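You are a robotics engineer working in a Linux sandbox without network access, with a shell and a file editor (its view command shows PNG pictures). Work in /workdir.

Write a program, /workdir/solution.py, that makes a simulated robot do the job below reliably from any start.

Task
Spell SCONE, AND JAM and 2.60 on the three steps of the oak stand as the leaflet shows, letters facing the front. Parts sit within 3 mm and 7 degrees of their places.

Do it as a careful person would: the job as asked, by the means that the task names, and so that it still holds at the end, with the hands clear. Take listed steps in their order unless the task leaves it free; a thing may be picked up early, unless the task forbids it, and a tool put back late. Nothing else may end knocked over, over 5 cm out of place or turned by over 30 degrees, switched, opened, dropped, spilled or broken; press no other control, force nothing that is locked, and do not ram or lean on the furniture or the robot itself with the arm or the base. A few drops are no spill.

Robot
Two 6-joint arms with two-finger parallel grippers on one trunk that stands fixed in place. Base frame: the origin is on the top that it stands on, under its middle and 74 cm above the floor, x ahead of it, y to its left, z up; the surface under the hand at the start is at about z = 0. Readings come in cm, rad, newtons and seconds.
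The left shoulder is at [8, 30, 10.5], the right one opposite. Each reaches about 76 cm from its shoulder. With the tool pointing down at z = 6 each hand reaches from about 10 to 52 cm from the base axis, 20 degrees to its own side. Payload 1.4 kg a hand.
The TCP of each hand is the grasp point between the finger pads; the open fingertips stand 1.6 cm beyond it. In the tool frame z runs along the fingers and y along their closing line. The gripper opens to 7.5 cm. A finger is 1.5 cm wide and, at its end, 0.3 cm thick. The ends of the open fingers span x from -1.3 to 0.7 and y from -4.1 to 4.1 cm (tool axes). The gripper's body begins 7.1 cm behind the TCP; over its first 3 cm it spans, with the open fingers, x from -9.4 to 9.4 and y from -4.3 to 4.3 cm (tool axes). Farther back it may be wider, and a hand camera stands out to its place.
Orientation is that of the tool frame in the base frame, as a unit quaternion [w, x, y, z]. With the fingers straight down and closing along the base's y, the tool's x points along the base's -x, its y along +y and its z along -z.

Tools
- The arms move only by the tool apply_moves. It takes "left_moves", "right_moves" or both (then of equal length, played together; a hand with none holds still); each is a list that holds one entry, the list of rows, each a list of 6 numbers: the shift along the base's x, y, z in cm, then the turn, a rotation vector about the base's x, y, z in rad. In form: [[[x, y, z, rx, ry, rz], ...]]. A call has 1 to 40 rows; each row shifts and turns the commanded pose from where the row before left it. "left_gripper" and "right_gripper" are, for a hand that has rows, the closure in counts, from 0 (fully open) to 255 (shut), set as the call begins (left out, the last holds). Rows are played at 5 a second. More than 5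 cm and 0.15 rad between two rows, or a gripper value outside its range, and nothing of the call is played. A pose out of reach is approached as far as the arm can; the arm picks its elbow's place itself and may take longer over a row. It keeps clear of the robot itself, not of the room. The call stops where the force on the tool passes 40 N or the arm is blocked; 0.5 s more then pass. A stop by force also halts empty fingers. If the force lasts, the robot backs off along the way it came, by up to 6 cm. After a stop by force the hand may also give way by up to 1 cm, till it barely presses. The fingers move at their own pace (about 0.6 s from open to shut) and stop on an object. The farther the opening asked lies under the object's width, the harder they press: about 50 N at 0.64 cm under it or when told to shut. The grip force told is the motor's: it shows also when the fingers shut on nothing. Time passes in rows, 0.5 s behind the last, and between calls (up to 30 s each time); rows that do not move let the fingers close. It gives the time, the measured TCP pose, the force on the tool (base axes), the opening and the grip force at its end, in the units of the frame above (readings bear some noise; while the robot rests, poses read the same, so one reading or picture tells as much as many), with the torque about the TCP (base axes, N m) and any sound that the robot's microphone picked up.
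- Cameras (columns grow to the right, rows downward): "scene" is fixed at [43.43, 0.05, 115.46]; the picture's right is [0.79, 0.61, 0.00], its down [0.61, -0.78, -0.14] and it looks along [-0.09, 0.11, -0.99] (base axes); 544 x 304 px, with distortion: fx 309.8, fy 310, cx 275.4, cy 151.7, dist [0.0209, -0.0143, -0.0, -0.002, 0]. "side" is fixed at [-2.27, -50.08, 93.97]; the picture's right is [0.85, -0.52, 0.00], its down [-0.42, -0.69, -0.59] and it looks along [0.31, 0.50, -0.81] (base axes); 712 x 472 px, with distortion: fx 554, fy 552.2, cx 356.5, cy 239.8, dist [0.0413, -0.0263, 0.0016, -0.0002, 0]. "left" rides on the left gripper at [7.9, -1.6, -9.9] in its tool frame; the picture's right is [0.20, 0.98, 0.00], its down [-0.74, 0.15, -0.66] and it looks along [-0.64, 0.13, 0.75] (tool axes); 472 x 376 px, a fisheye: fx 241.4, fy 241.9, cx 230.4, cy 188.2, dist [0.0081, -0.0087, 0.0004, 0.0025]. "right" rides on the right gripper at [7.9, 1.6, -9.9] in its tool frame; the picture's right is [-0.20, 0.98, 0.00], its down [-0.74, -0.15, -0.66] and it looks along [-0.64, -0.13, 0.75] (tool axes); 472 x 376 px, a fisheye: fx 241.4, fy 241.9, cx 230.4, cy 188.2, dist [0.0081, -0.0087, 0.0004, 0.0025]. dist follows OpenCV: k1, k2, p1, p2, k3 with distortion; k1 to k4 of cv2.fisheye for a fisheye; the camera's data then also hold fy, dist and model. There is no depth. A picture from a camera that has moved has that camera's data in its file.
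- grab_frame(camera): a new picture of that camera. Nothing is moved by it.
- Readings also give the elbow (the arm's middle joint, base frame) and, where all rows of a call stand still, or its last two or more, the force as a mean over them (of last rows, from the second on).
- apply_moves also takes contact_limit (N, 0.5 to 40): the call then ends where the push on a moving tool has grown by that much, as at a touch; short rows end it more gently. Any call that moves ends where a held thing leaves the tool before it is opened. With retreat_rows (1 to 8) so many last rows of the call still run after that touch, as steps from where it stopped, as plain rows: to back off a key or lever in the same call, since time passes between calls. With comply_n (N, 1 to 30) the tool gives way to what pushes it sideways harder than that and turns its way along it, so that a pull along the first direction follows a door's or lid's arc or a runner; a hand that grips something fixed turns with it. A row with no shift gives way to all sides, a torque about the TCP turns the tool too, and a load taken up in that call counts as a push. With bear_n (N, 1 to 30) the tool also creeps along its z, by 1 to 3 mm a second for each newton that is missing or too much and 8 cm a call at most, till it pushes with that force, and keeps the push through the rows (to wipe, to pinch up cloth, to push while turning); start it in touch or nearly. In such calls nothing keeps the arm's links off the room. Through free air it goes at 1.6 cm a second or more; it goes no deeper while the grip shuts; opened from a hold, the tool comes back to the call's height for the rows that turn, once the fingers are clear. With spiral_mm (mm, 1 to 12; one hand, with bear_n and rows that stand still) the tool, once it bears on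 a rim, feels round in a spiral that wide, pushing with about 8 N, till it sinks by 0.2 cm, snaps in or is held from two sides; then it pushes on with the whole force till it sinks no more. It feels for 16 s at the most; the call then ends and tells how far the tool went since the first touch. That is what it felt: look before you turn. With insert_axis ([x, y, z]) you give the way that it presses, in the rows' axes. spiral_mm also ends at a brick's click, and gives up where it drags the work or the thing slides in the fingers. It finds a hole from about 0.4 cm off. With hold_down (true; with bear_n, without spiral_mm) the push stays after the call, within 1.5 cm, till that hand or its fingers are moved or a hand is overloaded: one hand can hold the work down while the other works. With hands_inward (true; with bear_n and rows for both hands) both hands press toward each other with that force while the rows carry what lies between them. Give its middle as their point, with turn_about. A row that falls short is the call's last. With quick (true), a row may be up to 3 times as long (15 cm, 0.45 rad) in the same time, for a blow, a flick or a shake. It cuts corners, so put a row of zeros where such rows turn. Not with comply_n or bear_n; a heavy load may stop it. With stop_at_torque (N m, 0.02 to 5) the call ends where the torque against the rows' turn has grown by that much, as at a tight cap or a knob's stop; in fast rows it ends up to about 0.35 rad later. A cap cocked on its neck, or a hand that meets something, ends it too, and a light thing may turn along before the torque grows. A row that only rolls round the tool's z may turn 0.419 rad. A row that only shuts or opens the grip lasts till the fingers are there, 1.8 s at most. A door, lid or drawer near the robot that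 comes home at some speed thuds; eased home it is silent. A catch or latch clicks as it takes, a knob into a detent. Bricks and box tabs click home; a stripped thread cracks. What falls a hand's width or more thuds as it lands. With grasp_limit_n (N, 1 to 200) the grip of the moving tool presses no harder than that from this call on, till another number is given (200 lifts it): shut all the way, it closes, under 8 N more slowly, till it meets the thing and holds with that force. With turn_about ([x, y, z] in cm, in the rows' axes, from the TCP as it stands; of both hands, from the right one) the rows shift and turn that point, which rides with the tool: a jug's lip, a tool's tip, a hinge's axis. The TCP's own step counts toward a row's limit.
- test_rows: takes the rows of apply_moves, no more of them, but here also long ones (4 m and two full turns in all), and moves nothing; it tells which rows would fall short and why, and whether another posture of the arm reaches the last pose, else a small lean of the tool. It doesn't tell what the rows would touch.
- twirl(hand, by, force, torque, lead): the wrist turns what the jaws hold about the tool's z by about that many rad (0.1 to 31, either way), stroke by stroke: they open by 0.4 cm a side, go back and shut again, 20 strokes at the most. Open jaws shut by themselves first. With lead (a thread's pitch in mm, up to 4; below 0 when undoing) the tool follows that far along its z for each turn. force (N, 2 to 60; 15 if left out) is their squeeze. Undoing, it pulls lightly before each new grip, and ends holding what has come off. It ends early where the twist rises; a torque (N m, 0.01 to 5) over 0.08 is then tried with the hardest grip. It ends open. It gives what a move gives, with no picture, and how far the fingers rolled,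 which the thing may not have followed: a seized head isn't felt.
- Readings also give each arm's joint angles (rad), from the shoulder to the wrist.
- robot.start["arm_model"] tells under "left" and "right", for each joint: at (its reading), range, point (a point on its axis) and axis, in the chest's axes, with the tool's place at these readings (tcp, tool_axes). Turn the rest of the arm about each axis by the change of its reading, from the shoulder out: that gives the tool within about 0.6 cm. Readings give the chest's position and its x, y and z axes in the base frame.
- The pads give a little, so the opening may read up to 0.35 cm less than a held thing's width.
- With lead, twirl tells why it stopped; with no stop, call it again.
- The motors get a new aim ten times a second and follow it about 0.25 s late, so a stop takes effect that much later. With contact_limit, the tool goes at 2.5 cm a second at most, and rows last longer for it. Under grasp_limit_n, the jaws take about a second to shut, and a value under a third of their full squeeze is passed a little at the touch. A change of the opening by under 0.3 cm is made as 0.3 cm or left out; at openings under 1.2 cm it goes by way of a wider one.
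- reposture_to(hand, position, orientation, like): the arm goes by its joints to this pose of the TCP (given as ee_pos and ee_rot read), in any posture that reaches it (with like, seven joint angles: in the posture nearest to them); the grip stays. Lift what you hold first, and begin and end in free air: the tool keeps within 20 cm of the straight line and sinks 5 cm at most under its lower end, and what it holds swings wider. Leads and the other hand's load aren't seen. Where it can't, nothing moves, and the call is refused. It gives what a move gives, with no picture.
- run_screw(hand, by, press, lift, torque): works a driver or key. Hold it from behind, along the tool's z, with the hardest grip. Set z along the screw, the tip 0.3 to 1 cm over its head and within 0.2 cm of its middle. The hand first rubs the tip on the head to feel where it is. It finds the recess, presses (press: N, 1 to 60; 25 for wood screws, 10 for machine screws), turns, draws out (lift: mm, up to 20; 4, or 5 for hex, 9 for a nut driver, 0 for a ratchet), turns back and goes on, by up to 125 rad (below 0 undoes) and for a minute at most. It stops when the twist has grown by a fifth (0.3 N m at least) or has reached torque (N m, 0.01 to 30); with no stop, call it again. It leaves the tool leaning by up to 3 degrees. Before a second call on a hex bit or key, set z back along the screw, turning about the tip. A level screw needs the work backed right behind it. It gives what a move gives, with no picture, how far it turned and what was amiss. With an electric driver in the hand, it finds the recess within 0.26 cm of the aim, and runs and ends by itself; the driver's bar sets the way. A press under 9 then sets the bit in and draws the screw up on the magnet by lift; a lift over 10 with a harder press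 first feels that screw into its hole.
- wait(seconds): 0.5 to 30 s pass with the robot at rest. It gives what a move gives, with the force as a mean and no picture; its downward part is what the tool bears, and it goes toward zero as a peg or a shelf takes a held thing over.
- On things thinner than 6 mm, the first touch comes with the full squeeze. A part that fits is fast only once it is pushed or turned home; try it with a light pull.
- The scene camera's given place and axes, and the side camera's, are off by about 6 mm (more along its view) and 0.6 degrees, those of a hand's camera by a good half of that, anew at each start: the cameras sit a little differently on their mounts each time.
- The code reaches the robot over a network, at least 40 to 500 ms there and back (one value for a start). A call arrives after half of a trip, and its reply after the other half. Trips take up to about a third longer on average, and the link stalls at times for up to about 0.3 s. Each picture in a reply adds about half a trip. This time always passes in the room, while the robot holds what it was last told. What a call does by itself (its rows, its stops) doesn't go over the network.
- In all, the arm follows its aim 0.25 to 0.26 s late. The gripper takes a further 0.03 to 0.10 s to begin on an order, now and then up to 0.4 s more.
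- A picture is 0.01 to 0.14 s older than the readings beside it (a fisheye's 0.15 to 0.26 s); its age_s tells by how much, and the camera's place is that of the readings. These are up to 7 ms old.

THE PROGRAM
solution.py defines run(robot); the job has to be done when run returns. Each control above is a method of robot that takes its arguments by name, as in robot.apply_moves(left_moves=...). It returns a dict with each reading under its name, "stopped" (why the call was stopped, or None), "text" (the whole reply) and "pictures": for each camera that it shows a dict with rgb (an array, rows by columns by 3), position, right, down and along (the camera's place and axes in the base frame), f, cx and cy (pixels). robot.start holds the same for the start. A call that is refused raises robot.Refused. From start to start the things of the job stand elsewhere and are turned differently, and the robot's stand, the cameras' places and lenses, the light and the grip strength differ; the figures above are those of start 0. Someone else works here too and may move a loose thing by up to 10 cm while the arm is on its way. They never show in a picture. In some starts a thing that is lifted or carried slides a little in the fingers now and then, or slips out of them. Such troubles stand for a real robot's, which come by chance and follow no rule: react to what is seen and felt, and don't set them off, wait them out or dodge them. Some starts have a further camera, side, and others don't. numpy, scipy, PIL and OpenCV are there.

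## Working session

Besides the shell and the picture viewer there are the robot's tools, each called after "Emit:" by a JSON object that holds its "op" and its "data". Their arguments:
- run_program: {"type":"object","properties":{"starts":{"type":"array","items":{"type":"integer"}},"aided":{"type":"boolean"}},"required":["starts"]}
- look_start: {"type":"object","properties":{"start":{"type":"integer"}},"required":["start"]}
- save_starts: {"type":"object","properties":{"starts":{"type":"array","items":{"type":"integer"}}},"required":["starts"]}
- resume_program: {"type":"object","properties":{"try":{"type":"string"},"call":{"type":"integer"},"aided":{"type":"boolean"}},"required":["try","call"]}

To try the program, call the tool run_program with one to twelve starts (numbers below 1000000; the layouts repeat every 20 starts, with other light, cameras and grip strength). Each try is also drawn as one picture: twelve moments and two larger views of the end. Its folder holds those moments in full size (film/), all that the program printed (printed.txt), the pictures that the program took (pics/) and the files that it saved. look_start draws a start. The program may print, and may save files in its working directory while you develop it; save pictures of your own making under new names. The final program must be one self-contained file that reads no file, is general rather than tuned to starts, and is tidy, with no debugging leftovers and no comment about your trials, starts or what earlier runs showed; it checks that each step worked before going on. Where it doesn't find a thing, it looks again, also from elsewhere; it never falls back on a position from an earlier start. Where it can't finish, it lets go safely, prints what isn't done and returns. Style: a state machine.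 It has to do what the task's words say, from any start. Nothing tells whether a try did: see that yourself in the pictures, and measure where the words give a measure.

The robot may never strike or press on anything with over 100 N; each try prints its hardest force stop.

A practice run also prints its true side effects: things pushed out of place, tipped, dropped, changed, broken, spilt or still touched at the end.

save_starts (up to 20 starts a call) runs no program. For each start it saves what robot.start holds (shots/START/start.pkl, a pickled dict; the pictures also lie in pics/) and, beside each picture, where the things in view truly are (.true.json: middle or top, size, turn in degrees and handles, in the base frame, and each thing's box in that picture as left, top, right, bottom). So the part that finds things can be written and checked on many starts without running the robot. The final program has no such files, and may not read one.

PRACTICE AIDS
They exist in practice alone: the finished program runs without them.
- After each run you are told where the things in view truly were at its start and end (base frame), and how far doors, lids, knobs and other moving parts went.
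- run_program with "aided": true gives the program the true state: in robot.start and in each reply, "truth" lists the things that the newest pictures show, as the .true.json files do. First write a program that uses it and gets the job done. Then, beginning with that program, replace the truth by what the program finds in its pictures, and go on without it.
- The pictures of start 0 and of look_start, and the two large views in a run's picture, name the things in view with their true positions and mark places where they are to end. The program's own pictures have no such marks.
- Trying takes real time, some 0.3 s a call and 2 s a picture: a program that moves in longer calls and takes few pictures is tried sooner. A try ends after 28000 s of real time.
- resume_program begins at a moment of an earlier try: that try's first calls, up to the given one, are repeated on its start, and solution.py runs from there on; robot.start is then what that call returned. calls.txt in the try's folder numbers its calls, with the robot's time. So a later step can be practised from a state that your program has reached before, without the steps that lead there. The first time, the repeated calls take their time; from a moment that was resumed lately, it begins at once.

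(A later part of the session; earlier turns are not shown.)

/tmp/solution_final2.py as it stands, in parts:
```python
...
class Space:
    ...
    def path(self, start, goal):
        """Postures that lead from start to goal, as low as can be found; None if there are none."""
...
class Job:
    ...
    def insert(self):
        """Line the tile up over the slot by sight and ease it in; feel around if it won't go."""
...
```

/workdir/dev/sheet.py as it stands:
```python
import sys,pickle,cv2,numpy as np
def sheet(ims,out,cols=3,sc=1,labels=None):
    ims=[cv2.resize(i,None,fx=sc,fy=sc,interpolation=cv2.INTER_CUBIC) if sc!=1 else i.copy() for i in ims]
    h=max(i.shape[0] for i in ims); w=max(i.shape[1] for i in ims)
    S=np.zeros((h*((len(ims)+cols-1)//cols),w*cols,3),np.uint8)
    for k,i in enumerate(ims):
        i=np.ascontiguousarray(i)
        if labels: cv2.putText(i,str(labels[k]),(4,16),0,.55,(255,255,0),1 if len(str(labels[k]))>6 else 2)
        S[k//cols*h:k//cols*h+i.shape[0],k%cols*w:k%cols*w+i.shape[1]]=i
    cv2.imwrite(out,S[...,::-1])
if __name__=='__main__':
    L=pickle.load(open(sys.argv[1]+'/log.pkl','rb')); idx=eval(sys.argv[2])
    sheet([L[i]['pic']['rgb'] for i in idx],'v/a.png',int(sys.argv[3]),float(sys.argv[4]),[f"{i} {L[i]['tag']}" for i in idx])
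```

Emit:
{"op": "run_program", "data": {"starts": [1010,1011,1012,1013,1014,1015,1016,1017,1018,1019]}}

```text
start 1010: the program ran to its end; ended at 646 s after 294 calls; force stops 0; side effects: none; picture: runs/033_start1010/film.png
truly, at the start (base frame, cm): oak letter stand middle [34.6, 3.3, 10.8], turned -177.0 degrees; letter a tile middle [45.0, 45.2, 3.8], turned -90.0 degrees; letter a tile middle [45.0, 39.0, 3.8], turned -90.0 degrees; letter c tile middle [45.0, 32.8, 3.8], turned -90.0 degrees; letter d tile middle [36.5, 45.2, 3.8], turned -90.0 degrees; letter e tile middle [36.5, 39.0, 3.8], turned -90.0 degrees; letter j tile middle [36.5, 32.8, 3.8], turned -90.0 degrees; letter m tile middle [28.0, 45.2, 3.8], turned -90.0 degrees; letter n tile middle [28.0, 39.0, 3.8], turned -90.0 degrees; letter n tile middle [28.0, 32.8, 3.8], turned -90.0 degrees; letter o tile middle [45.0, -12.8, 3.8], turned -90.0 degrees; letter s tile middle [45.0, -25.2, 3.8], turned -90.0 degrees; figure nought tile middle [36.5, -19.0, 3.8], turned -90.0 degrees; figure two tile middle [36.5, -25.2, 3.8], turned -90.0 degrees; figure six tile middle [28.0, -25.2, 3.8], turned -90.0 degrees; letter r tile middle [45.0, -19.0, 3.8], turned -90.0 degrees
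truly, at the end (base frame, cm): oak letter stand middle [34.6, 3.3, 10.8], turned -177.0 degrees; letter a tile middle [46.0, 4.4, 8.8], turned -177.0 degrees; letter a tile middle [27.0, 3.5, 8.8], turned -177.0 degrees; letter c tile middle [38.6, -1.2, 12.6], turned -177.0 degrees; letter d tile middle [38.4, 4.0, 8.8], turned -177.0 degrees; letter e tile middle [27.2, -1.8, 12.6], turned -177.0 degrees; letter j tile middle [30.8, 3.6, 8.8], turned -177.0 degrees; letter m tile middle [23.2, 3.3, 8.8], turned -177.0 degrees; letter n tile middle [42.2, 4.2, 8.8], turned -177.0 degrees; letter n tile middle [31.1, -1.6, 12.6], turned -177.0 degrees; letter o tile middle [34.9, -1.4, 12.6], turned -177.0 degrees; letter s tile middle [42.5, -1.0, 12.6], turned -177.0 degrees; figure nought tile middle [30.6, 8.8, 5.0], turned -177.0 degrees; figure two tile middle [38.1, 9.2, 5.0], turned -178.0 degrees; figure six tile middle [34.4, 9.0, 5.0], turned -177.0 degrees; figure five tile middle [28.0, -19.0, 3.8], turned -90.0 degrees
Setback in carry: the hand was stopped: stopped in row 4 (left hand): the held thing left the tool; the commanded pose is now the measured one

start 1011: the program ran to its end; ended at 572 s after 253 calls; force stops 0; side effects: none; picture: runs/033_start1011/film.png
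truly, at the start (base frame, cm): oak letter stand middle [33.4, 6.1, 10.8], turned -91.0 degrees; letter a tile middle [45.0, 41.1, 3.8], turned -91.0 degrees; letter a tile middle [44.9, 34.9, 3.8], turned -91.0 degrees; letter c tile middle [44.8, 28.7, 3.8], turned -91.0 degrees; letter d tile middle [36.5, 41.2, 3.8], turned -91.0 degrees; letter e tile middle [36.4, 35.0, 3.8], turned -91.0 degrees; letter j tile middle [36.3, 28.8, 3.8], turned -91.0 degrees; letter m tile middle [28.0, 41.4, 3.8], turned -91.0 degrees; letter n tile middle [27.9, 35.2, 3.8], turned -91.0 degrees; letter n tile middle [27.8, 29.0, 3.8], turned -91.0 degrees; letter o tile middle [43.9, -16.9, 3.8], turned -91.0 degrees; letter s tile middle [43.7, -29.3, 3.8], turned -91.0 degrees; figure nought tile middle [35.3, -22.9, 3.8], turned -91.0 degrees; figure two tile middle [35.2, -29.1, 3.8], turned -91.0 degrees; figure six tile middle [26.7, -29.0, 3.8], turned -91.0 degrees; letter r tile middle [43.8, -23.1, 3.8], turned -91.0 degrees
truly, at the end (base frame, cm): oak letter stand middle [33.4, 6.1, 10.8], turned -91.0 degrees; letter a tile middle [33.1, 17.5, 8.8], turned -91.0 degrees; letter a tile middle [32.8, -1.5, 8.8], turned -91.0 degrees; letter c tile middle [38.2, 9.8, 12.6], turned -91.0 degrees; letter d tile middle [33.0, 10.0, 8.8], turned -92.0 degrees; letter e tile middle [37.9, -1.6, 12.6], turned -91.0 degrees; letter j tile middle [32.8, 2.3, 8.8], turned -91.0 degrees; letter m tile middle [32.7, -5.3, 8.8], turned -91.0 degrees; letter n tile middle [33.0, 13.7, 8.8], turned -92.0 degrees; letter n tile middle [38.0, 2.2, 12.6], turned -92.0 degrees; letter o tile middle [38.1, 6.0, 12.6], turned -91.0 degrees; letter s tile middle [38.2, 13.6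, 12.6], turned -91.0 degrees; figure nought tile middle [27.5, 2.4, 5.0], turned -91.0 degrees; figure two tile middle [27.8, 10.0, 5.0], turned -91.0 degrees; figure six tile middle [27.6, 6.2, 5.0], turned -91.0 degrees; figure five tile middle [26.8, -22.8, 3.8], turned -91.0 degrees

start 1012: the program ran to its end; ended at 639 s after 264 calls; force stops 0; side effects: none; picture: runs/033_start1012/film.png
truly, at the start (base frame, cm): oak letter stand middle [32.9, 1.4, 10.8], turned -81.0 degrees; letter a tile middle [45.0, 36.0, 3.8], turned -90.0 degrees; letter a tile middle [45.0, 29.8, 3.8], turned -90.0 degrees; letter c tile middle [45.0, 23.6, 3.8], turned -90.0 degrees; letter d tile middle [36.5, 36.0, 3.8], turned -90.0 degrees; letter e tile middle [36.5, 29.8, 3.8], turned -90.0 degrees; letter j tile middle [36.5, 23.6, 3.8], turned -90.0 degrees; letter m tile middle [28.0, 36.0, 3.8], turned -90.0 degrees; letter n tile middle [28.0, 29.8, 3.8], turned -90.0 degrees; letter n tile middle [28.0, 23.6, 3.8], turned -90.0 degrees; letter o tile middle [45.0, -22.0, 3.8], turned -90.0 degrees; letter s tile middle [44.9, -34.4, 3.8], turned -90.0 degrees; figure nought tile middle [36.5, -28.2, 3.8], turned -90.0 degrees; figure two tile middle [36.4, -34.4, 3.8], turned -90.0 degrees; figure six tile middle [27.9, -34.4, 3.8], turned -90.0 degrees; letter r tile middle [45.0, -28.2, 3.8], turned -90.0 degrees
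truly, at the end (base frame, cm): oak letter stand middle [32.9, 1.4, 10.8], turned -81.0 degrees; letter a tile middle [30.5, 12.5, 8.8], turned -81.0 degrees; letter a tile middle [33.7, -6.2, 8.8], turned -81.0 degrees; letter c tile middle [36.9, 5.9, 12.6], turned -81.0 degrees; letter d tile middle [31.8, 5.1, 8.8], turned -81.0 degrees; letter e tile middle [38.8, -5.4, 12.6], turned -81.0 degrees; letter j tile middle [33.0, -2.5, 8.8], turned -81.0 degrees; letter m tile middle [34.3, -10.0, 8.8], turned -81.0 degrees; letter n tile middle [38.1, -1.6, 12.6], turned -81.0 degrees; letter n tile middle [31.1, 8.7, 8.8], turned -81.0 degrees; letter o tile middle [37.6, 2.1, 12.6], turned -81.0 degrees; letter s tile middle [36.3, 9.7, 12.6], turned -81.0 degrees; figure nought tile middle [27.9, -3.4, 5.0], turned -81.0 degrees; figure two tile middle [26.6, 4.2, 5.0], turned -81.0 degrees; figure six tile middle [27.2, 0.4, 5.0], turned -81.0 degrees; figure five tile middle [28.0, -28.2, 3.8], turned -90.0 degrees

start 1013: the program ran to its end; ended at 551 s after 265 calls; force stops 0; side effects: none; picture: runs/033_start1013/film.png
truly, at the start (base frame, cm): oak letter stand middle [34.0, 0.0, 10.8], turned -90.0 degrees; letter a tile middle [45.0, 35.2, 3.8], turned -90.0 degrees; letter a tile middle [45.0, 29.0, 3.8], turned -90.0 degrees; letter c tile middle [45.0, 22.8, 3.8], turned -90.0 degrees; letter d tile middle [36.5, 35.2, 3.8], turned -90.0 degrees; letter e tile middle [36.5, 29.0, 3.8], turned -90.0 degrees; letter j tile middle [36.5, 22.8, 3.8], turned -90.0 degrees; letter m tile middle [28.0, 35.2, 3.8], turned -90.0 degrees; letter n tile middle [28.0, 29.0, 3.8], turned -90.0 degrees; letter n tile middle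 [28.0, 22.8, 3.8], turned -90.0 degrees; letter o tile middle [45.0, -22.8, 3.8], turned -90.0 degrees; letter s tile middle [45.0, -35.2, 3.8], turned -90.0 degrees; figure nought tile middle [36.5, -29.0, 3.8], turned -90.0 degrees; figure two tile middle [36.5, -35.2, 3.8], turned -90.0 degrees; figure six tile middle [28.0, -35.2, 3.8], turned -90.0 degrees; letter r tile middle [45.0, -29.0, 3.8], turned -90.0 degrees
truly, at the end (base frame, cm): oak letter stand middle [34.0, 0.0, 10.8], turned -90.0 degrees; letter a tile middle [33.5, 11.4, 8.8], turned -90.0 degrees; letter a tile middle [33.5, -7.6, 8.8], turned -90.0 degrees; letter c tile middle [38.7, 3.9, 12.6], turned -90.0 degrees; letter d tile middle [33.5, 3.8, 8.8], turned -90.0 degrees; letter e tile middle [38.7, -7.6, 12.6], turned -90.0 degrees; letter j tile middle [33.5, -3.8, 8.8], turned -90.0 degrees; letter m tile middle [33.5, -11.4, 8.8], turned -90.0 degrees; letter n tile middle [38.7, -3.8, 12.6], turned -90.0 degrees; letter n tile middle [33.5, 7.5, 8.8], turned -90.0 degrees; letter o tile middle [38.7, 0.0, 12.6], turned -90.0 degrees; letter s tile middle [38.7, 7.6, 12.6], turned -90.0 degrees; figure nought tile middle [28.3, -3.8, 5.0], turned -90.0 degrees; figure two tile middle [28.3, 3.8, 5.0], turned -90.0 degrees; figure six tile middle [28.3, 0.0, 5.0], turned -90.0 degrees; figure five tile middle [28.0, -29.0, 3.8], turned -90.0 degrees
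Setback in carry: the hand was stopped: stopped in row 5 (left hand): the held thing left the tool; the commanded pose is now the measured one

start 1014: the program ran to its end; ended at 720 s after 302 calls; force stops 0; side effects: none; picture: runs/033_start1014/film.png
truly, at the start (base frame, cm): oak letter stand middle [32.3, 1.0, 10.8], turned -56.0 degrees; letter a tile middle [44.6, 36.0, 3.8], turned -90.0 degrees; letter a tile middle [44.6, 29.8, 3.8], turned -90.0 degrees; letter c tile middle [44.6, 23.6, 3.8], turned -90.0 degrees; letter d tile middle [36.1, 36.0, 3.8], turned -90.0 degrees; letter e tile middle [36.1, 29.8, 3.8], turned -90.0 degrees; letter j tile middle [36.1, 23.6, 3.8], turned -90.0 degrees; letter m tile middle [27.6, 36.0, 3.8], turned -90.0 degrees; letter n tile middle [27.6, 29.8, 3.8], turned -90.0 degrees; letter n tile middle [27.6, 23.6, 3.8], turned -90.0 degrees; letter o tile middle [44.7, -22.0, 3.8], turned -90.0 degrees; letter s tile middle [44.7, -34.4, 3.8], turned -90.0 degrees; figure nought tile middle [36.2, -28.2, 3.8], turned -90.0 degrees; figure two tile middle [36.2, -34.4, 3.8], turned -90.0 degrees; figure six tile middle [27.7, -34.4, 3.8], turned -90.0 degrees; letter r tile middle [44.7, -28.2, 3.8], turned -90.0 degrees
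truly, at the end (base frame, cm): oak letter stand middle [32.3, 1.0, 10.8], turned -56.0 degrees; letter a tile middle [25.5, 10.2, 8.8], turned -56.0 degrees; letter a tile middle [36.1, -5.5, 8.8], turned -56.0 degrees; letter c tile middle [34.1, 6.8, 12.6], turned -56.0 degrees; letter d tile middle [29.7, 3.9, 8.8], turned -56.0 degrees; letter e tile middle [40.5, -2.6, 12.6], turned -56.0 degrees; letter j tile middle [34.0, -2.4, 8.8], turned -56.0 degrees; letter m tile middle [38.3, -8.7, 8.8], turned -56.0 degrees; letter n tile middle [38.4, 0.5, 12.6], turned -56.0 degrees; letter n tile middle [27.6, 7.0, 8.8], turned -56.0 degrees; letter o tile middle [36.2, 3.7, 12.6], turned -56.0 degrees; letter s tile middle [32.0, 10.0, 12.6], turned -56.0 degrees; figure nought tile middle [29.7, -5.3, 5.0], turned -56.0 degrees; figure two tile middle [25.5, 1.0, 5.0], turned -56.0 degrees; figure six tile middle [27.6, -2.2, 5.0], turned -56.0 degrees; figure five tile middle [27.7, -28.2, 3.8], turned -90.0 degrees

start 1015: the program ran to its end; ended at 575 s after 236 calls; force stops 0; side effects: none; picture: runs/033_start1015/film.png
truly, at the start (base frame, cm): oak letter stand middle [34.0, -5.0, 10.8], turned -90.0 degrees; letter a tile middle [45.0, 30.2, 3.8], turned -90.0 degrees; letter a tile middle [45.0, 24.0, 3.8], turned -90.0 degrees; letter c tile middle [45.0, 17.8, 3.8], turned -90.0 degrees; letter d tile middle [36.5, 30.2, 3.8], turned -90.0 degrees; letter e tile middle [36.5, 24.0, 3.8], turned -90.0 degrees; letter j tile middle [36.5, 17.8, 3.8], turned -90.0 degrees; letter m tile middle [28.0, 30.2, 3.8], turned -90.0 degrees; letter n tile middle [28.0, 24.0, 3.8], turned -90.0 degrees; letter n tile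 middle [28.0, 17.8, 3.8], turned -90.0 degrees; letter o tile middle [45.0, -27.8, 3.8], turned -90.0 degrees; letter s tile middle [45.0, -40.2, 3.8], turned -90.0 degrees; figure nought tile middle [36.5, -34.0, 3.8], turned -90.0 degrees; figure two tile middle [36.5, -40.2, 3.8], turned -90.0 degrees; figure six tile middle [28.0, -40.2, 3.8], turned -90.0 degrees; letter t tile middle [36.5, -27.8, 3.8], turned -90.0 degrees
truly, at the end (base frame, cm): oak letter stand middle [34.0, -5.0, 10.8], turned -90.0 degrees; letter a tile middle [33.5, 6.4, 8.8], turned -91.0 degrees; letter a tile middle [33.5, -12.6, 8.8], turned -91.0 degrees; letter c tile middle [38.7, -1.2, 12.6], turned -90.0 degrees; letter d tile middle [33.5, -1.2, 8.8], turned -90.0 degrees; letter e tile middle [38.7, -12.7, 12.6], turned -90.0 degrees; letter j tile middle [33.5, -8.8, 8.8], turned -91.0 degrees; letter m tile middle [33.5, -16.4, 8.8], turned -90.0 degrees; letter n tile middle [33.5, 2.6, 8.8], turned -90.0 degrees; letter n tile middle [38.6, -8.8, 12.6], turned -90.0 degrees; letter o tile middle [38.7, -5.0, 12.6], turned -89.0 degrees; letter s tile middle [38.7, 2.6, 12.6], turned -90.0 degrees; figure nought tile middle [28.3, -8.8, 5.0], turned -90.0 degrees; figure two tile middle [28.3, -1.2, 5.0], turned -90.0 degrees; figure six tile middle [28.3, -5.0, 5.0], turned -90.0 degrees; figure five tile middle [28.0, -34.0, 3.8], turned -90.0 degrees

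start 1016: the program ran to its end; ended at 538 s after 252 calls; force stops 0; side effects: none; picture: runs/033_start1016/film.png
truly, at the start (base frame, cm): oak letter stand middle [33.0, 4.6, 10.8], turned -91.0 degrees; letter a tile middle [44.9, 39.5, 3.8], turned -91.0 degrees; letter a tile middle [44.7, 33.3, 3.8], turned -91.0 degrees; letter c tile middle [44.6, 27.1, 3.8], turned -91.0 degrees; letter d tile middle [36.4, 39.7, 3.8], turned -91.0 degrees; letter e tile middle [36.2, 33.5, 3.8], turned -91.0 degrees; letter j tile middle [36.1, 27.3, 3.8], turned -91.0 degrees; letter m tile middle [27.9, 40.0, 3.8], turned -91.0 degrees; letter n tile middle [27.7, 33.8, 3.8], turned -91.0 degrees; letter n tile middle [27.6, 27.6, 3.8], turned -91.0 degrees; letter o tile middle [43.4, -18.5, 3.8], turned -91.0 degrees; letter s tile middle [43.1, -30.9, 3.8], turned -91.0 degrees; figure nought tile middle [34.8, -24.4, 3.8], turned -91.0 degrees; figure two tile middle [34.6, -30.6, 3.8], turned -91.0 degrees; figure six tile middle [26.1, -30.4, 3.8], turned -91.0 degrees; letter r tile middle [43.2, -24.7, 3.8], turned -91.0 degrees
truly, at the end (base frame, cm): oak letter stand middle [33.0, 4.6, 10.8], turned -91.0 degrees; letter a tile middle [32.8, 16.0, 8.8], turned -91.0 degrees; letter a tile middle [32.3, -2.9, 8.8], turned -92.0 degrees; letter c tile middle [37.8, 8.3, 12.6], turned -92.0 degrees; letter d tile middle [32.6, 8.4, 8.8], turned -91.0 degrees; letter e tile middle [37.5, -3.2, 12.6], turned -91.0 degrees; letter j tile middle [32.4, 0.8, 8.8], turned -92.0 degrees; letter m tile middle [32.2, -6.8, 8.8], turned -91.0 degrees; letter n tile middle [32.7, 12.3, 8.8], turned -92.0 degrees; letter n tile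 middle [37.6, 0.7, 12.6], turned -92.0 degrees; letter o tile middle [37.7, 4.5, 12.6], turned -92.0 degrees; letter s tile middle [37.9, 12.1, 12.6], turned -91.0 degrees; figure nought tile middle [27.2, 1.0, 5.0], turned -91.0 degrees; figure two tile middle [27.4, 8.6, 5.0], turned -91.0 degrees; figure six tile middle [27.3, 4.8, 5.0], turned -92.0 degrees; figure five tile middle [26.3, -24.2, 3.8], turned -91.0 degrees

start 1017: the program ran to its end; ended at 593 s after 260 calls; force stops 0; side effects: none; picture: runs/033_start1017/film.png
truly, at the start (base frame, cm): oak letter stand middle [35.3, 2.9, 10.8], turned -168.0 degrees; letter a tile middle [44.7, 30.6, 3.8], turned -90.0 degrees; letter a tile middle [44.7, 24.4, 3.8], turned -90.0 degrees; letter c tile middle [44.8, 18.2, 3.8], turned -90.0 degrees; letter d tile middle [36.2, 30.6, 3.8], turned -90.0 degrees; letter e tile middle [36.2, 24.4, 3.8], turned -90.0 degrees; letter j tile middle [36.3, 18.2, 3.8], turned -90.0 degrees; letter m tile middle [27.7, 30.5, 3.8], turned -90.0 degrees; letter n tile middle [27.7, 24.3, 3.8], turned -90.0 degrees; letter n tile middle [27.8, 18.1, 3.8], turned -90.0 degrees; letter o tile middle [45.0, -27.4, 3.8], turned -90.0 degrees; letter s tile middle [45.0, -39.8, 3.8], turned -90.0 degrees; figure nought tile middle [36.5, -33.6, 3.8], turned -90.0 degrees; figure two tile middle [36.5, -39.8, 3.8], turned -90.0 degrees; figure six tile middle [28.0, -39.9, 3.8], turned -90.0 degrees; letter t tile middle [36.5, -27.4, 3.8], turned -90.0 degrees
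truly, at the end (base frame, cm): oak letter stand middle [35.3, 2.9, 10.8], turned -168.0 degrees; letter a tile middle [46.3, 5.8, 8.8], turned -168.0 degrees; letter a tile middle [27.8, 1.8, 8.8], turned -168.0 degrees; letter c tile middle [40.0, -0.9, 12.6], turned -168.0 degrees; letter d tile middle [38.9, 4.2, 8.8], turned -168.0 degrees; letter e tile middle [28.8, -3.3, 12.6], turned -168.0 degrees; letter j tile middle [31.4, 2.6, 8.8], turned -168.0 degrees; letter m tile middle [24.0, 1.0, 8.8], turned -168.0 degrees; letter n tile middle [32.5, -2.5, 12.6], turned -168.0 degrees; letter n tile middle [42.6, 5.0, 8.8], turned -168.0 degrees; letter o tile middle [36.3, -1.7, 12.6], turned -168.0 degrees; letter s tile middle [43.7, -0.1, 12.6], turned -168.0 degrees; figure nought tile middle [30.4, 7.7, 5.0], turned -168.0 degrees; figure two tile middle [37.8, 9.3, 5.0], turned -168.0 degrees; figure six tile middle [34.0, 8.5, 5.0], turned -168.0 degrees; figure five tile middle [28.0, -33.7, 3.8], turned -90.0 degrees

start 1018: the program ran to its end; ended at 513 s after 244 calls; force stops 0; side effects: none; picture: runs/033_start1018/film.png
truly, at the start (base frame, cm): oak letter stand middle [32.7, 0.1, 10.8], turned -92.0 degrees; letter a tile middle [45.0, 34.9, 3.8], turned -92.0 degrees; letter a tile middle [44.8, 28.7, 3.8], turned -92.0 degrees; letter c tile middle [44.5, 22.5, 3.8], turned -92.0 degrees; letter d tile middle [36.5, 35.2, 3.8], turned -92.0 degrees; letter e tile middle [36.3, 29.0, 3.8], turned -92.0 degrees; letter j tile middle [36.0, 22.8, 3.8], turned -92.0 degrees; letter m tile middle [28.0, 35.5, 3.8], turned -92.0 degrees; letter n tile middle [27.8, 29.3, 3.8], turned -92.0 degrees; letter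 n tile middle [27.5, 23.1, 3.8], turned -92.0 degrees; letter o tile middle [42.7, -23.1, 3.8], turned -92.0 degrees; letter s tile middle [42.2, -35.5, 3.8], turned -92.0 degrees; figure nought tile middle [34.0, -28.9, 3.8], turned -92.0 degrees; figure two tile middle [33.7, -35.1, 3.8], turned -92.0 degrees; figure six tile middle [25.2, -34.8, 3.8], turned -92.0 degrees; letter r tile middle [42.5, -29.3, 3.8], turned -92.0 degrees
truly, at the end (base frame, cm): oak letter stand middle [32.7, 0.1, 10.8], turned -92.0 degrees; letter a tile middle [32.5, 11.5, 8.8], turned -92.0 degrees; letter a tile middle [31.9, -7.4, 8.8], turned -92.0 degrees; letter c tile middle [37.5, 3.8, 12.6], turned -92.0 degrees; letter d tile middle [32.3, 3.9, 8.8], turned -93.0 degrees; letter e tile middle [37.0, -7.7, 12.6], turned -92.0 degrees; letter j tile middle [32.0, -3.7, 8.8], turned -92.0 degrees; letter m tile middle [31.7, -11.2, 8.8], turned -92.0 degrees; letter n tile middle [37.2, -3.9, 12.6], turned -92.0 degrees; letter n tile middle [32.5, 7.7, 8.8], turned -92.0 degrees; letter o tile middle [37.4, -0.1, 12.6], turned -92.0 degrees; letter s tile middle [37.6, 7.5, 12.6], turned -92.0 degrees; figure nought tile middle [26.7, -3.4, 5.0], turned -92.0 degrees; figure two tile middle [27.1, 4.1, 5.0], turned -92.0 degrees; figure six tile middle [27.0, 0.4, 5.0], turned -92.0 degrees; figure five tile middle [25.5, -28.6, 3.8], turned -92.0 degrees

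start 1019: the program ran to its end; ended at 528 s after 237 calls; force stops 0; side effects: none; picture: runs/033_start1019/film.png
truly, at the start (base frame, cm): oak letter stand middle [33.6, 0.4, 10.8], turned -90.0 degrees; letter a tile middle [44.8, 35.5, 3.8], turned -90.0 degrees; letter a tile middle [44.7, 29.3, 3.8], turned -90.0 degrees; letter c tile middle [44.7, 23.1, 3.8], turned -90.0 degrees; letter d tile middle [36.3, 35.6, 3.8], turned -90.0 degrees; letter e tile middle [36.2, 29.4, 3.8], turned -90.0 degrees; letter j tile middle [36.2, 23.2, 3.8], turned -90.0 degrees; letter m tile middle [27.8, 35.6, 3.8], turned -90.0 degrees; letter n tile middle [27.7, 29.4, 3.8], turned -90.0 degrees; letter n tile middle [27.7, 23.2, 3.8], turned -90.0 degrees; letter o tile middle [44.4, -22.5, 3.8], turned -90.0 degrees; letter s tile middle [44.3, -34.9, 3.8], turned -90.0 degrees; figure nought tile middle [35.8, -28.6, 3.8], turned -90.0 degrees; figure two tile middle [35.8, -34.8, 3.8], turned -90.0 degrees; figure six tile middle [27.3, -34.8, 3.8], turned -90.0 degrees; letter r tile middle [44.3, -28.7, 3.8], turned -90.0 degrees
truly, at the end (base frame, cm): oak letter stand middle [33.6, 0.4, 10.8], turned -90.0 degrees; letter a tile middle [33.2, 11.8, 8.8], turned -90.0 degrees; letter a tile middle [33.0, -7.2, 8.8], turned -90.0 degrees; letter c tile middle [38.3, 4.1, 12.6], turned -90.0 degrees; letter d tile middle [33.1, 4.2, 8.8], turned -90.0 degrees; letter e tile middle [38.2, -7.3, 12.6], turned -90.0 degrees; letter j tile middle [33.0, -3.4, 8.8], turned -90.0 degrees; letter m tile middle [32.9, -11.0, 8.8], turned -90.0 degrees; letter n tile middle [38.2, -3.5, 12.6], turned -91.0 degrees; letter n tile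 middle [33.1, 8.0, 8.8], turned -90.0 degrees; letter o tile middle [38.2, 0.3, 12.6], turned -90.0 degrees; letter s tile middle [38.3, 7.9, 12.6], turned -90.0 degrees; figure nought tile middle [27.8, -3.4, 5.0], turned -90.0 degrees; figure two tile middle [27.8, 4.2, 5.0], turned -90.0 degrees; figure six tile middle [27.9, 0.4, 5.0], turned -90.0 degrees; figure five tile middle [27.3, -28.6, 3.8], turned -90.0 degrees
```

```bash
cd /workdir; md5sum solution.py runs/033_start1010/solution.py; cat dev/measure.py | cut -c1-220; ls runs/033_start1010 runs/033_start1010/film
```

```text
37921994fd7dec6c7574bd7039dcc15b  solution.py
37921994fd7dec6c7574bd7039dcc15b  runs/033_start1010/solution.py
import numpy as np,sys
# start: stand x y yaw; then x y yaw of A A C D E J M N N O S 0 2 6 as listed after the run
D={
1000:"34.6 -4.0 -171 45.8 -1.7 27.0 -4.7 39.1 -8.1 38.3 -2.9 27.8 -9.9 30.7 -4.1 23.3 -5.3 42.0 -2.3 31.6 -9.3 35.3 -8.7 42.8 -7.4 30.0 1.1 37.4 2.2 33.7 1.6",
1001:"34.0 0.0 -90 33.4 11.4 33.5 -7.6 38.7 3.8 33.5 3.9 38.7 -7.5 33.5 -3.8 33.5 -11.4 38.7 -3.8 33.5 7.6 38.7 0.0 38.7 7.5 28.2 -3.9 28.2 3.8 28.3 0.0",
1002:"33.7 1.3 -91 33.3 12.6 33.1 -6.3 38.4 5.0 33.2 5.1 38.3 -6.4 33.1 -2.5 33.0 -10.1 38.3 -2.6 33.2 8.9 38.4 1.3 38.5 8.8 27.9 -2.4 28.0 5.2 28.0 1.4",
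1003:"30.4 -1.6 -20 19.5 1.8 37.3 -4.7 28.4 4.0 26.6 -0.8 39.1 0.2 33.8 -3.4 40.9 -6.0 35.6 1.5 23.1 0.5 32.0 2.8 24.9 5.4 32.0 -8.3 24.8 -5.7 28.4 -7.0",
1004:"33.2 4.9 -91 32.9 16.3 32.5 -2.7 38.0 8.6 32.8 8.7 37.7 -2.8 32.6 1.1 32.4 -6.5 37.8 0.9 32.9 12.5 37.9 4.7 38.1 12.4 27.3 1.2 27.6 8.7 27.4 5.0",
1005:"35.8 5.1 -175 47.1 6.6 28.3 4.9 40.0 0.8 39.6 5.9 28.7 -0.3 32.0 5.3 24.4 4.6 32.5 0.1 43.3 6.3 36.2 0.4 43.8 1.1 31.6 10.5 39.2 11.2 35.4 10.8",
1006:"34.0 -2.0 -54 26.9 7.0 38.0 -8.5 35.6 3.8 31.4 0.8 42.3 -5.5 35.8 -5.4 40.3 -11.6 40.0 -2.3 29.1 3.8 37.8 0.7 33.4 6.9 31.5 -8.4 27.1 -2.3 29.3 -5.3",
1007:"34.9 -2.8 -164 45.8 0.9 27.5 -4.4 39.9 -6.2 38.4 -1.2 29.0 -9.4 31.1 -3.4 23.8 -5.5 42.1 -0.2 32.6 -8.4 36.2 -7.3 43.6 -5.2 29.7 1.6 37.0 3.8 33.4 2.7",
1008:"38.2 3.3 100 40.8 -7.8 37.4 10.8 34.3 -1.3 39.4 -0.3 32.3 9.9 38.0 7.2 36.7 14.6 32.9 6.3 40.0 -4.1 33.6 2.5 34.9 -5.0 43.2 8.0 44.6 0.6 43.9 4.3",
1009:"29.0 10.0 -90 28.5 21.4 28.5 2.4 33.7 13.8 28.5 13.8 33.7 2.4 28.5 6.2 28.5 -1.4 28.5 17.6 33.7 6.2 33.7 10.0 33.7 17.6 23.2 6.2 23.2 13.8 23.2 10.0"}
G=[(g,(k-3)*3.8,y) for t,y in ((" SCONE ",4.7),("AND JAM",-.5),("  260  ",-5.7)) for k,g in enumerate(t) if g!=' ']
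for s,t in D.items():
    v=np.array(t.split(),float); a=np.radians(v[2]); R=np.array([[np.cos(a),-np.sin(a)],[np.sin(a),np.cos(a)]])
    P=(v[3:].reshape(-1,2)-v[:2])@R
    e=[min(np.hypot(*(p-(x,y))) for p,h in zip(P,"AACDEJMNNOS026") if h==g) for g,x,y in G]
    print(s,'worst %.1f mm'%(10*max(e)))
runs/033_start1010:
calls.txt
film
film.png
pics
printed.txt
solution.py

runs/033_start1010/film:
00_0s.png
01_22s.png
02_58s.png
03_82s.png
04_112s.png
05_149s.png
06_213s.png
07_278s.png
08_347s.png
09_428s.png
10_537s.png
11_646s.png
```

```bash
cd /workdir; cat > dev/measure2.py <<'E'
import numpy as np
D={
1010:"34.6 3.3 -177 46.0 4.4 27.0 3.5 38.6 -1.2 38.4 4.0 27.2 -1.8 30.8 3.6 23.2 3.3 42.2 4.2 31.1 -1.6 34.9 -1.4 42.5 -1.0 30.6 8.8 38.1 9.2 34.4 9.0",
1011:"33.4 6.1 -91 33.1 17.5 32.8 -1.5 38.2 9.8 33.0 10.0 37.9 -1.6 32.8 2.3 32.7 -5.3 33.0 13.7 38.0 2.2 38.1 6.0 38.2 13.6 27.5 2.4 27.8 10.0 27.6 6.2",
1012:"32.9 1.4 -81 30.5 12.5 33.7 -6.2 36.9 5.9 31.8 5.1 38.8 -5.4 33.0 -2.5 34.3 -10.0 38.1 -1.6 31.1 8.7 37.6 2.1 36.3 9.7 27.9 -3.4 26.6 4.2 27.2 0.4",
1013:"34.0 0.0 -90 33.5 11.4 33.5 -7.6 38.7 3.9 33.5 3.8 38.7 -7.6 33.5 -3.8 33.5 -11.4 38.7 -3.8 33.5 7.5 38.7 0.0 38.7 7.6 28.3 -3.8 28.3 3.8 28.3 0.0",
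1014:"32.3 1.0 -56 25.5 10.2 36.1 -5.5 34.1 6.8 29.7 3.9 40.5 -2.6 34.0 -2.4 38.3 -8.7 38.4 0.5 27.6 7.0 36.2 3.7 32.0 10.0 29.7 -5.3 25.5 1.0 27.6 -2.2",
1015:"34.0 -5.0 -90 33.5 6.4 33.5 -12.6 38.7 -1.2 33.5 -1.2 38.7 -12.7 33.5 -8.8 33.5 -16.4 33.5 2.6 38.6 -8.8 38.7 -5.0 38.7 2.6 28.3 -8.8 28.3 -1.2 28.3 -5.0",
1016:"33.0 4.6 -91 32.8 16.0 32.3 -2.9 37.8 8.3 32.6 8.4 37.5 -3.2 32.4 0.8 32.2 -6.8 32.7 12.3 37.6 0.7 37.7 4.5 37.9 12.1 27.2 1.0 27.4 8.6 27.3 4.8",
1017:"35.3 2.9 -168 46.3 5.8 27.8 1.8 40.0 -0.9 38.9 4.2 28.8 -3.3 31.4 2.6 24.0 1.0 32.5 -2.5 42.6 5.0 36.3 -1.7 43.7 -0.1 30.4 7.7 37.8 9.3 34.0 8.5",
1018:"32.7 0.1 -92 32.5 11.5 31.9 -7.4 37.5 3.8 32.3 3.9 37.0 -7.7 32.0 -3.7 31.7 -11.2 37.2 -3.9 32.5 7.7 37.4 -0.1 37.6 7.5 26.7 -3.4 27.1 4.1 27.0 0.4",
1019:"33.6 0.4 -90 33.2 11.8 33.0 -7.2 38.3 4.1 33.1 4.2 38.2 -7.3 33.0 -3.4 32.9 -11.0 38.2 -3.5 33.1 8.0 38.2 0.3 38.3 7.9 27.8 -3.4 27.8 4.2 27.9 0.4"}
G=[(g,(k-3)*3.8,y) for t,y in ((" SCONE ",4.7),("AND JAM",-.5),("  260  ",-5.7)) for k,g in enumerate(t) if g!=' ']
for s,t in D.items():
    v=np.array(t.split(),float); a=np.radians(v[2]); R=np.array([[np.cos(a),-np.sin(a)],[np.sin(a),np.cos(a)]])
    P=(v[3:].reshape(-1,2)-v[:2])@R
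    e=[min(np.hypot(*(p-(x,y))) for p,h in zip(P,"AACDEJMNNOS026") if h==g) for g,x,y in G]
    print(s,'worst %.1f mm'%(10*max(e)))
E
python3 dev/measure2.py; python3 - <<'E'
import sys,glob; sys.path.insert(0,'dev')
from sheet import sheet
from PIL import Image; import numpy as np
ims=[];lab=[]
for s in range(1010,1020):
    P=sorted(glob.glob(f'runs/033_start{s}/pics/*_[lr][ei]*.png'),key=lambda f:int(f.split('/')[-1].split('_')[0]))
    ims.append(np.array(Image.open(P[-1]).convert('RGB'))); lab.append(s)
sheet(ims,'v/a.png',4,1,lab)
ims=[np.array(Image.open(sorted(glob.glob(f'runs/033_start{s}/film/*.png'))[-1]).convert('RGB')) for s in range(1010,1020)]
print(ims[0].shape); sheet(ims,'v/b.png',3,min(1,620/ims[0].shape[1]),lab)
E
```

```text
1010 worst 1.0 mm
1011 worst 1.3 mm
1012 worst 1.7 mm
1013 worst 1.0 mm
1014 worst 0.9 mm
1015 worst 1.0 mm
1016 worst 1.4 mm
1017 worst 1.2 mm
1018 worst 2.0 mm
1019 worst 2.0 mm
(400, 640, 3)
```

View /workdir/v/a.png

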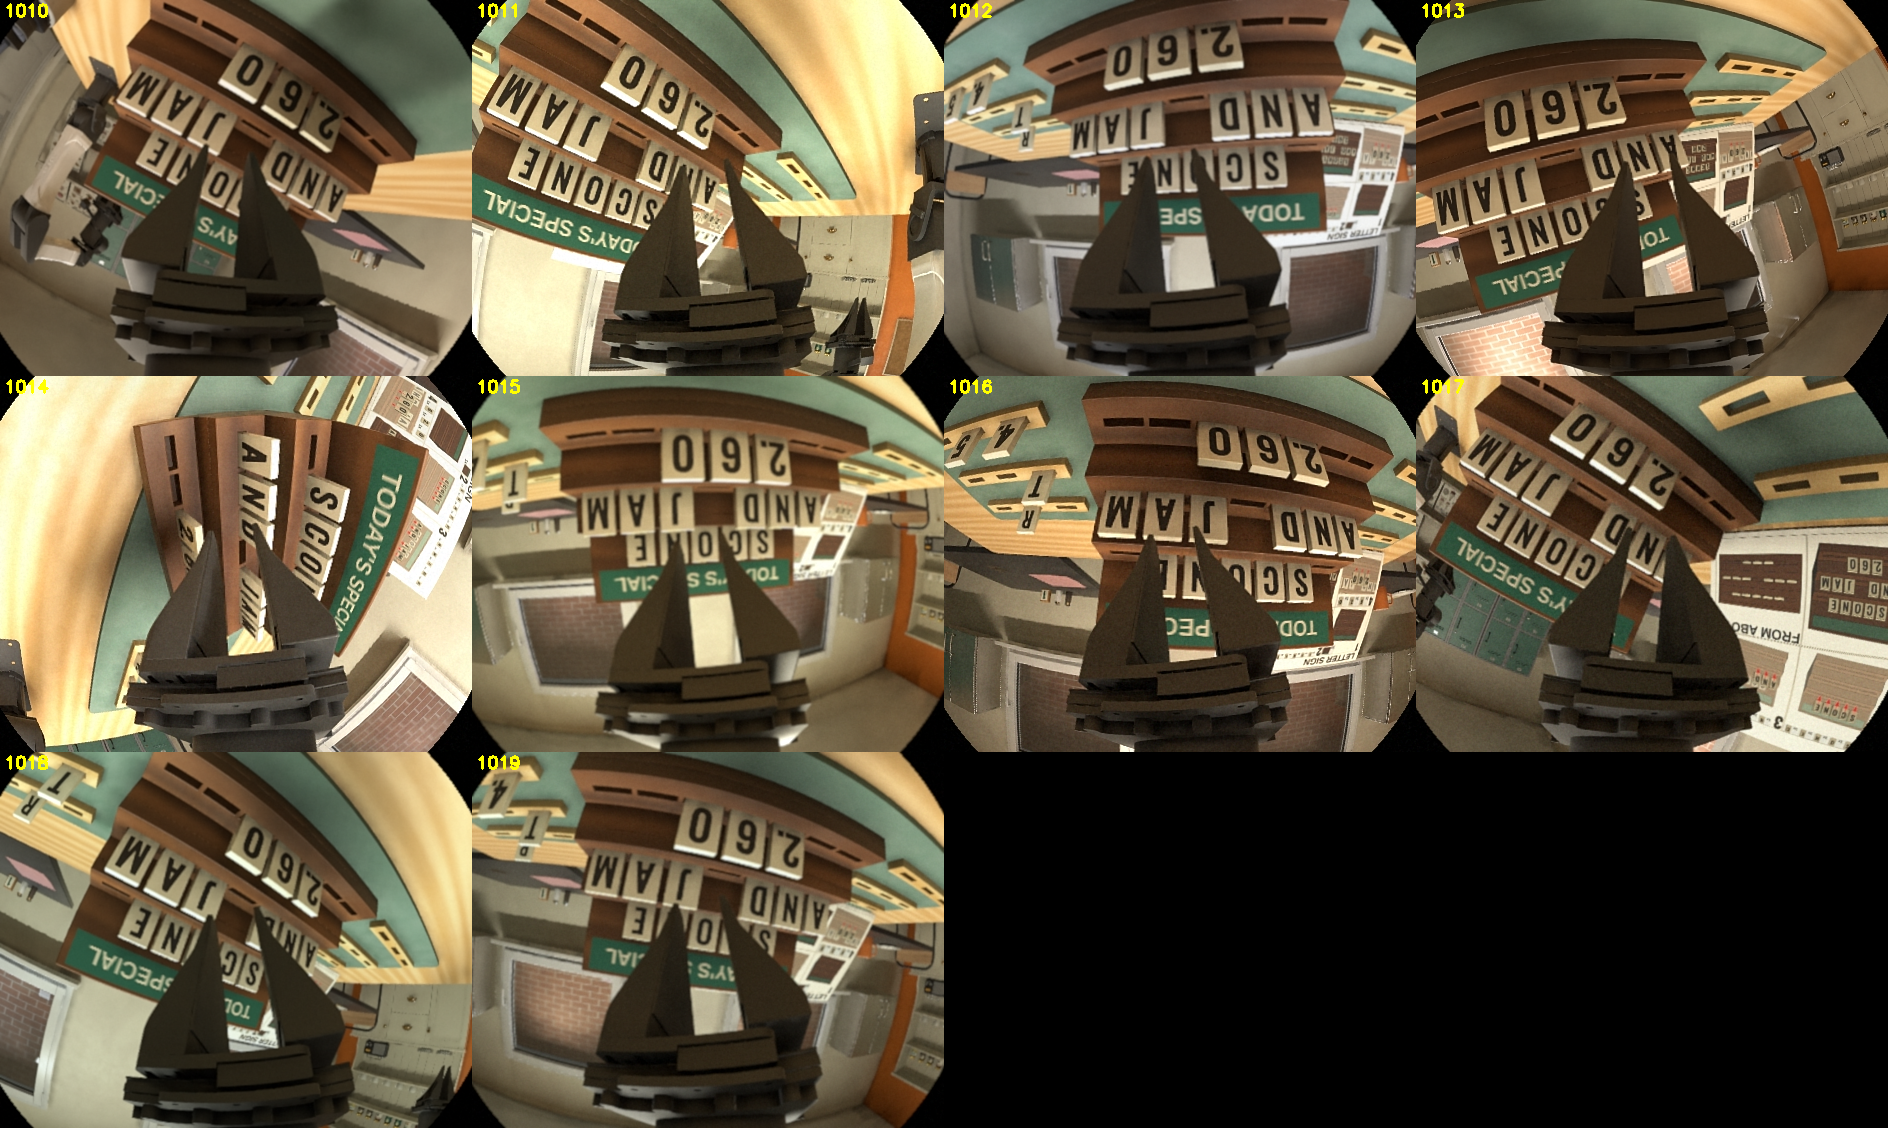

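View /workdir/v/b.png

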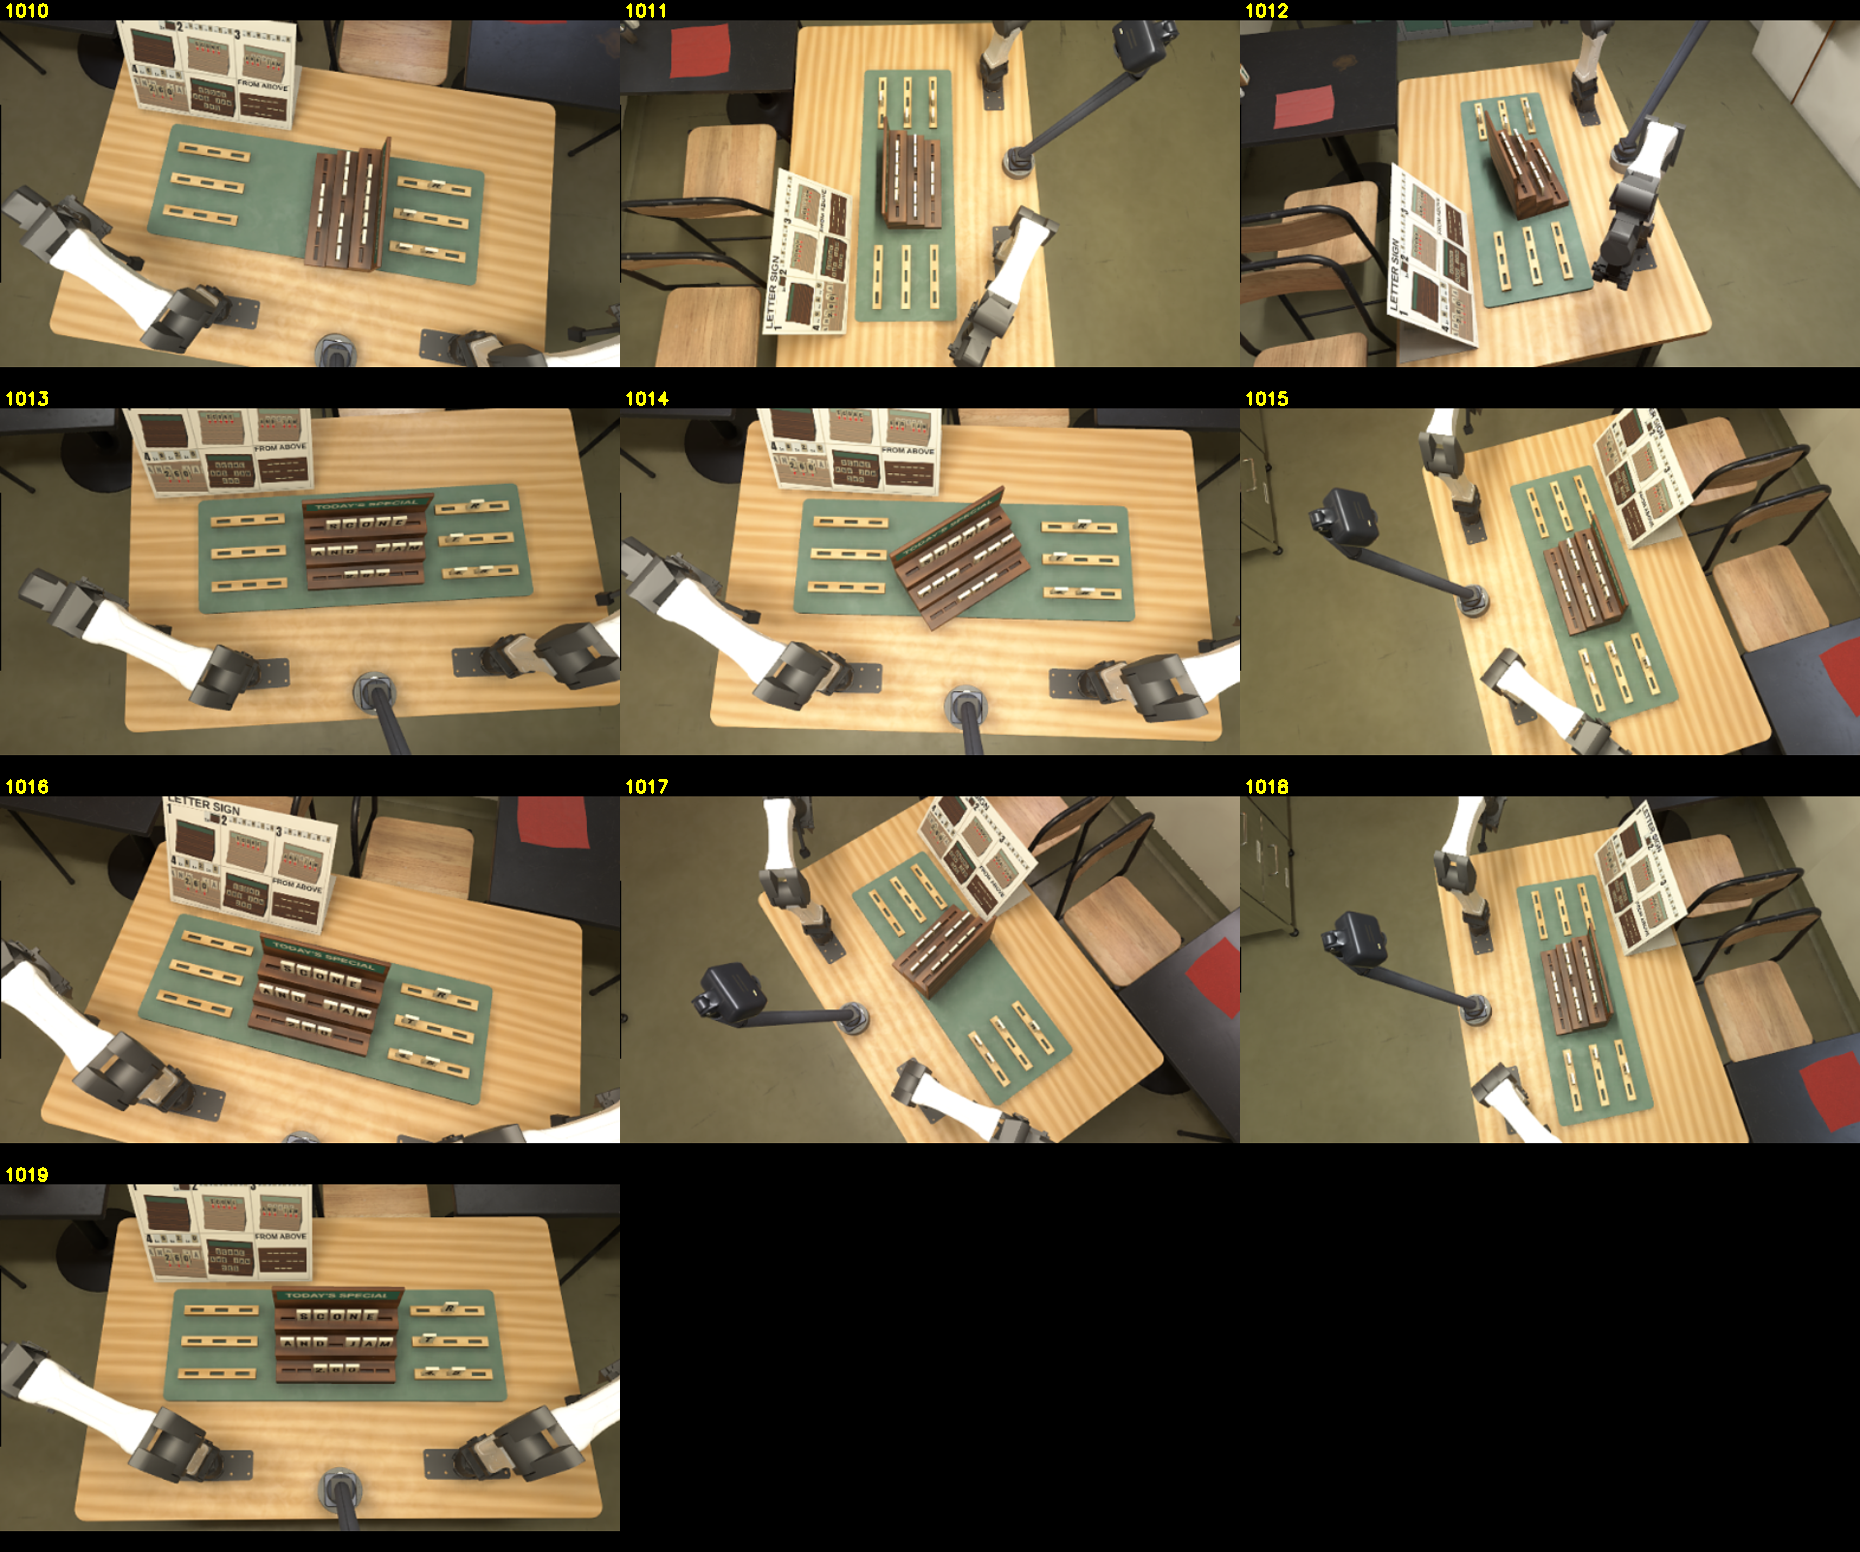

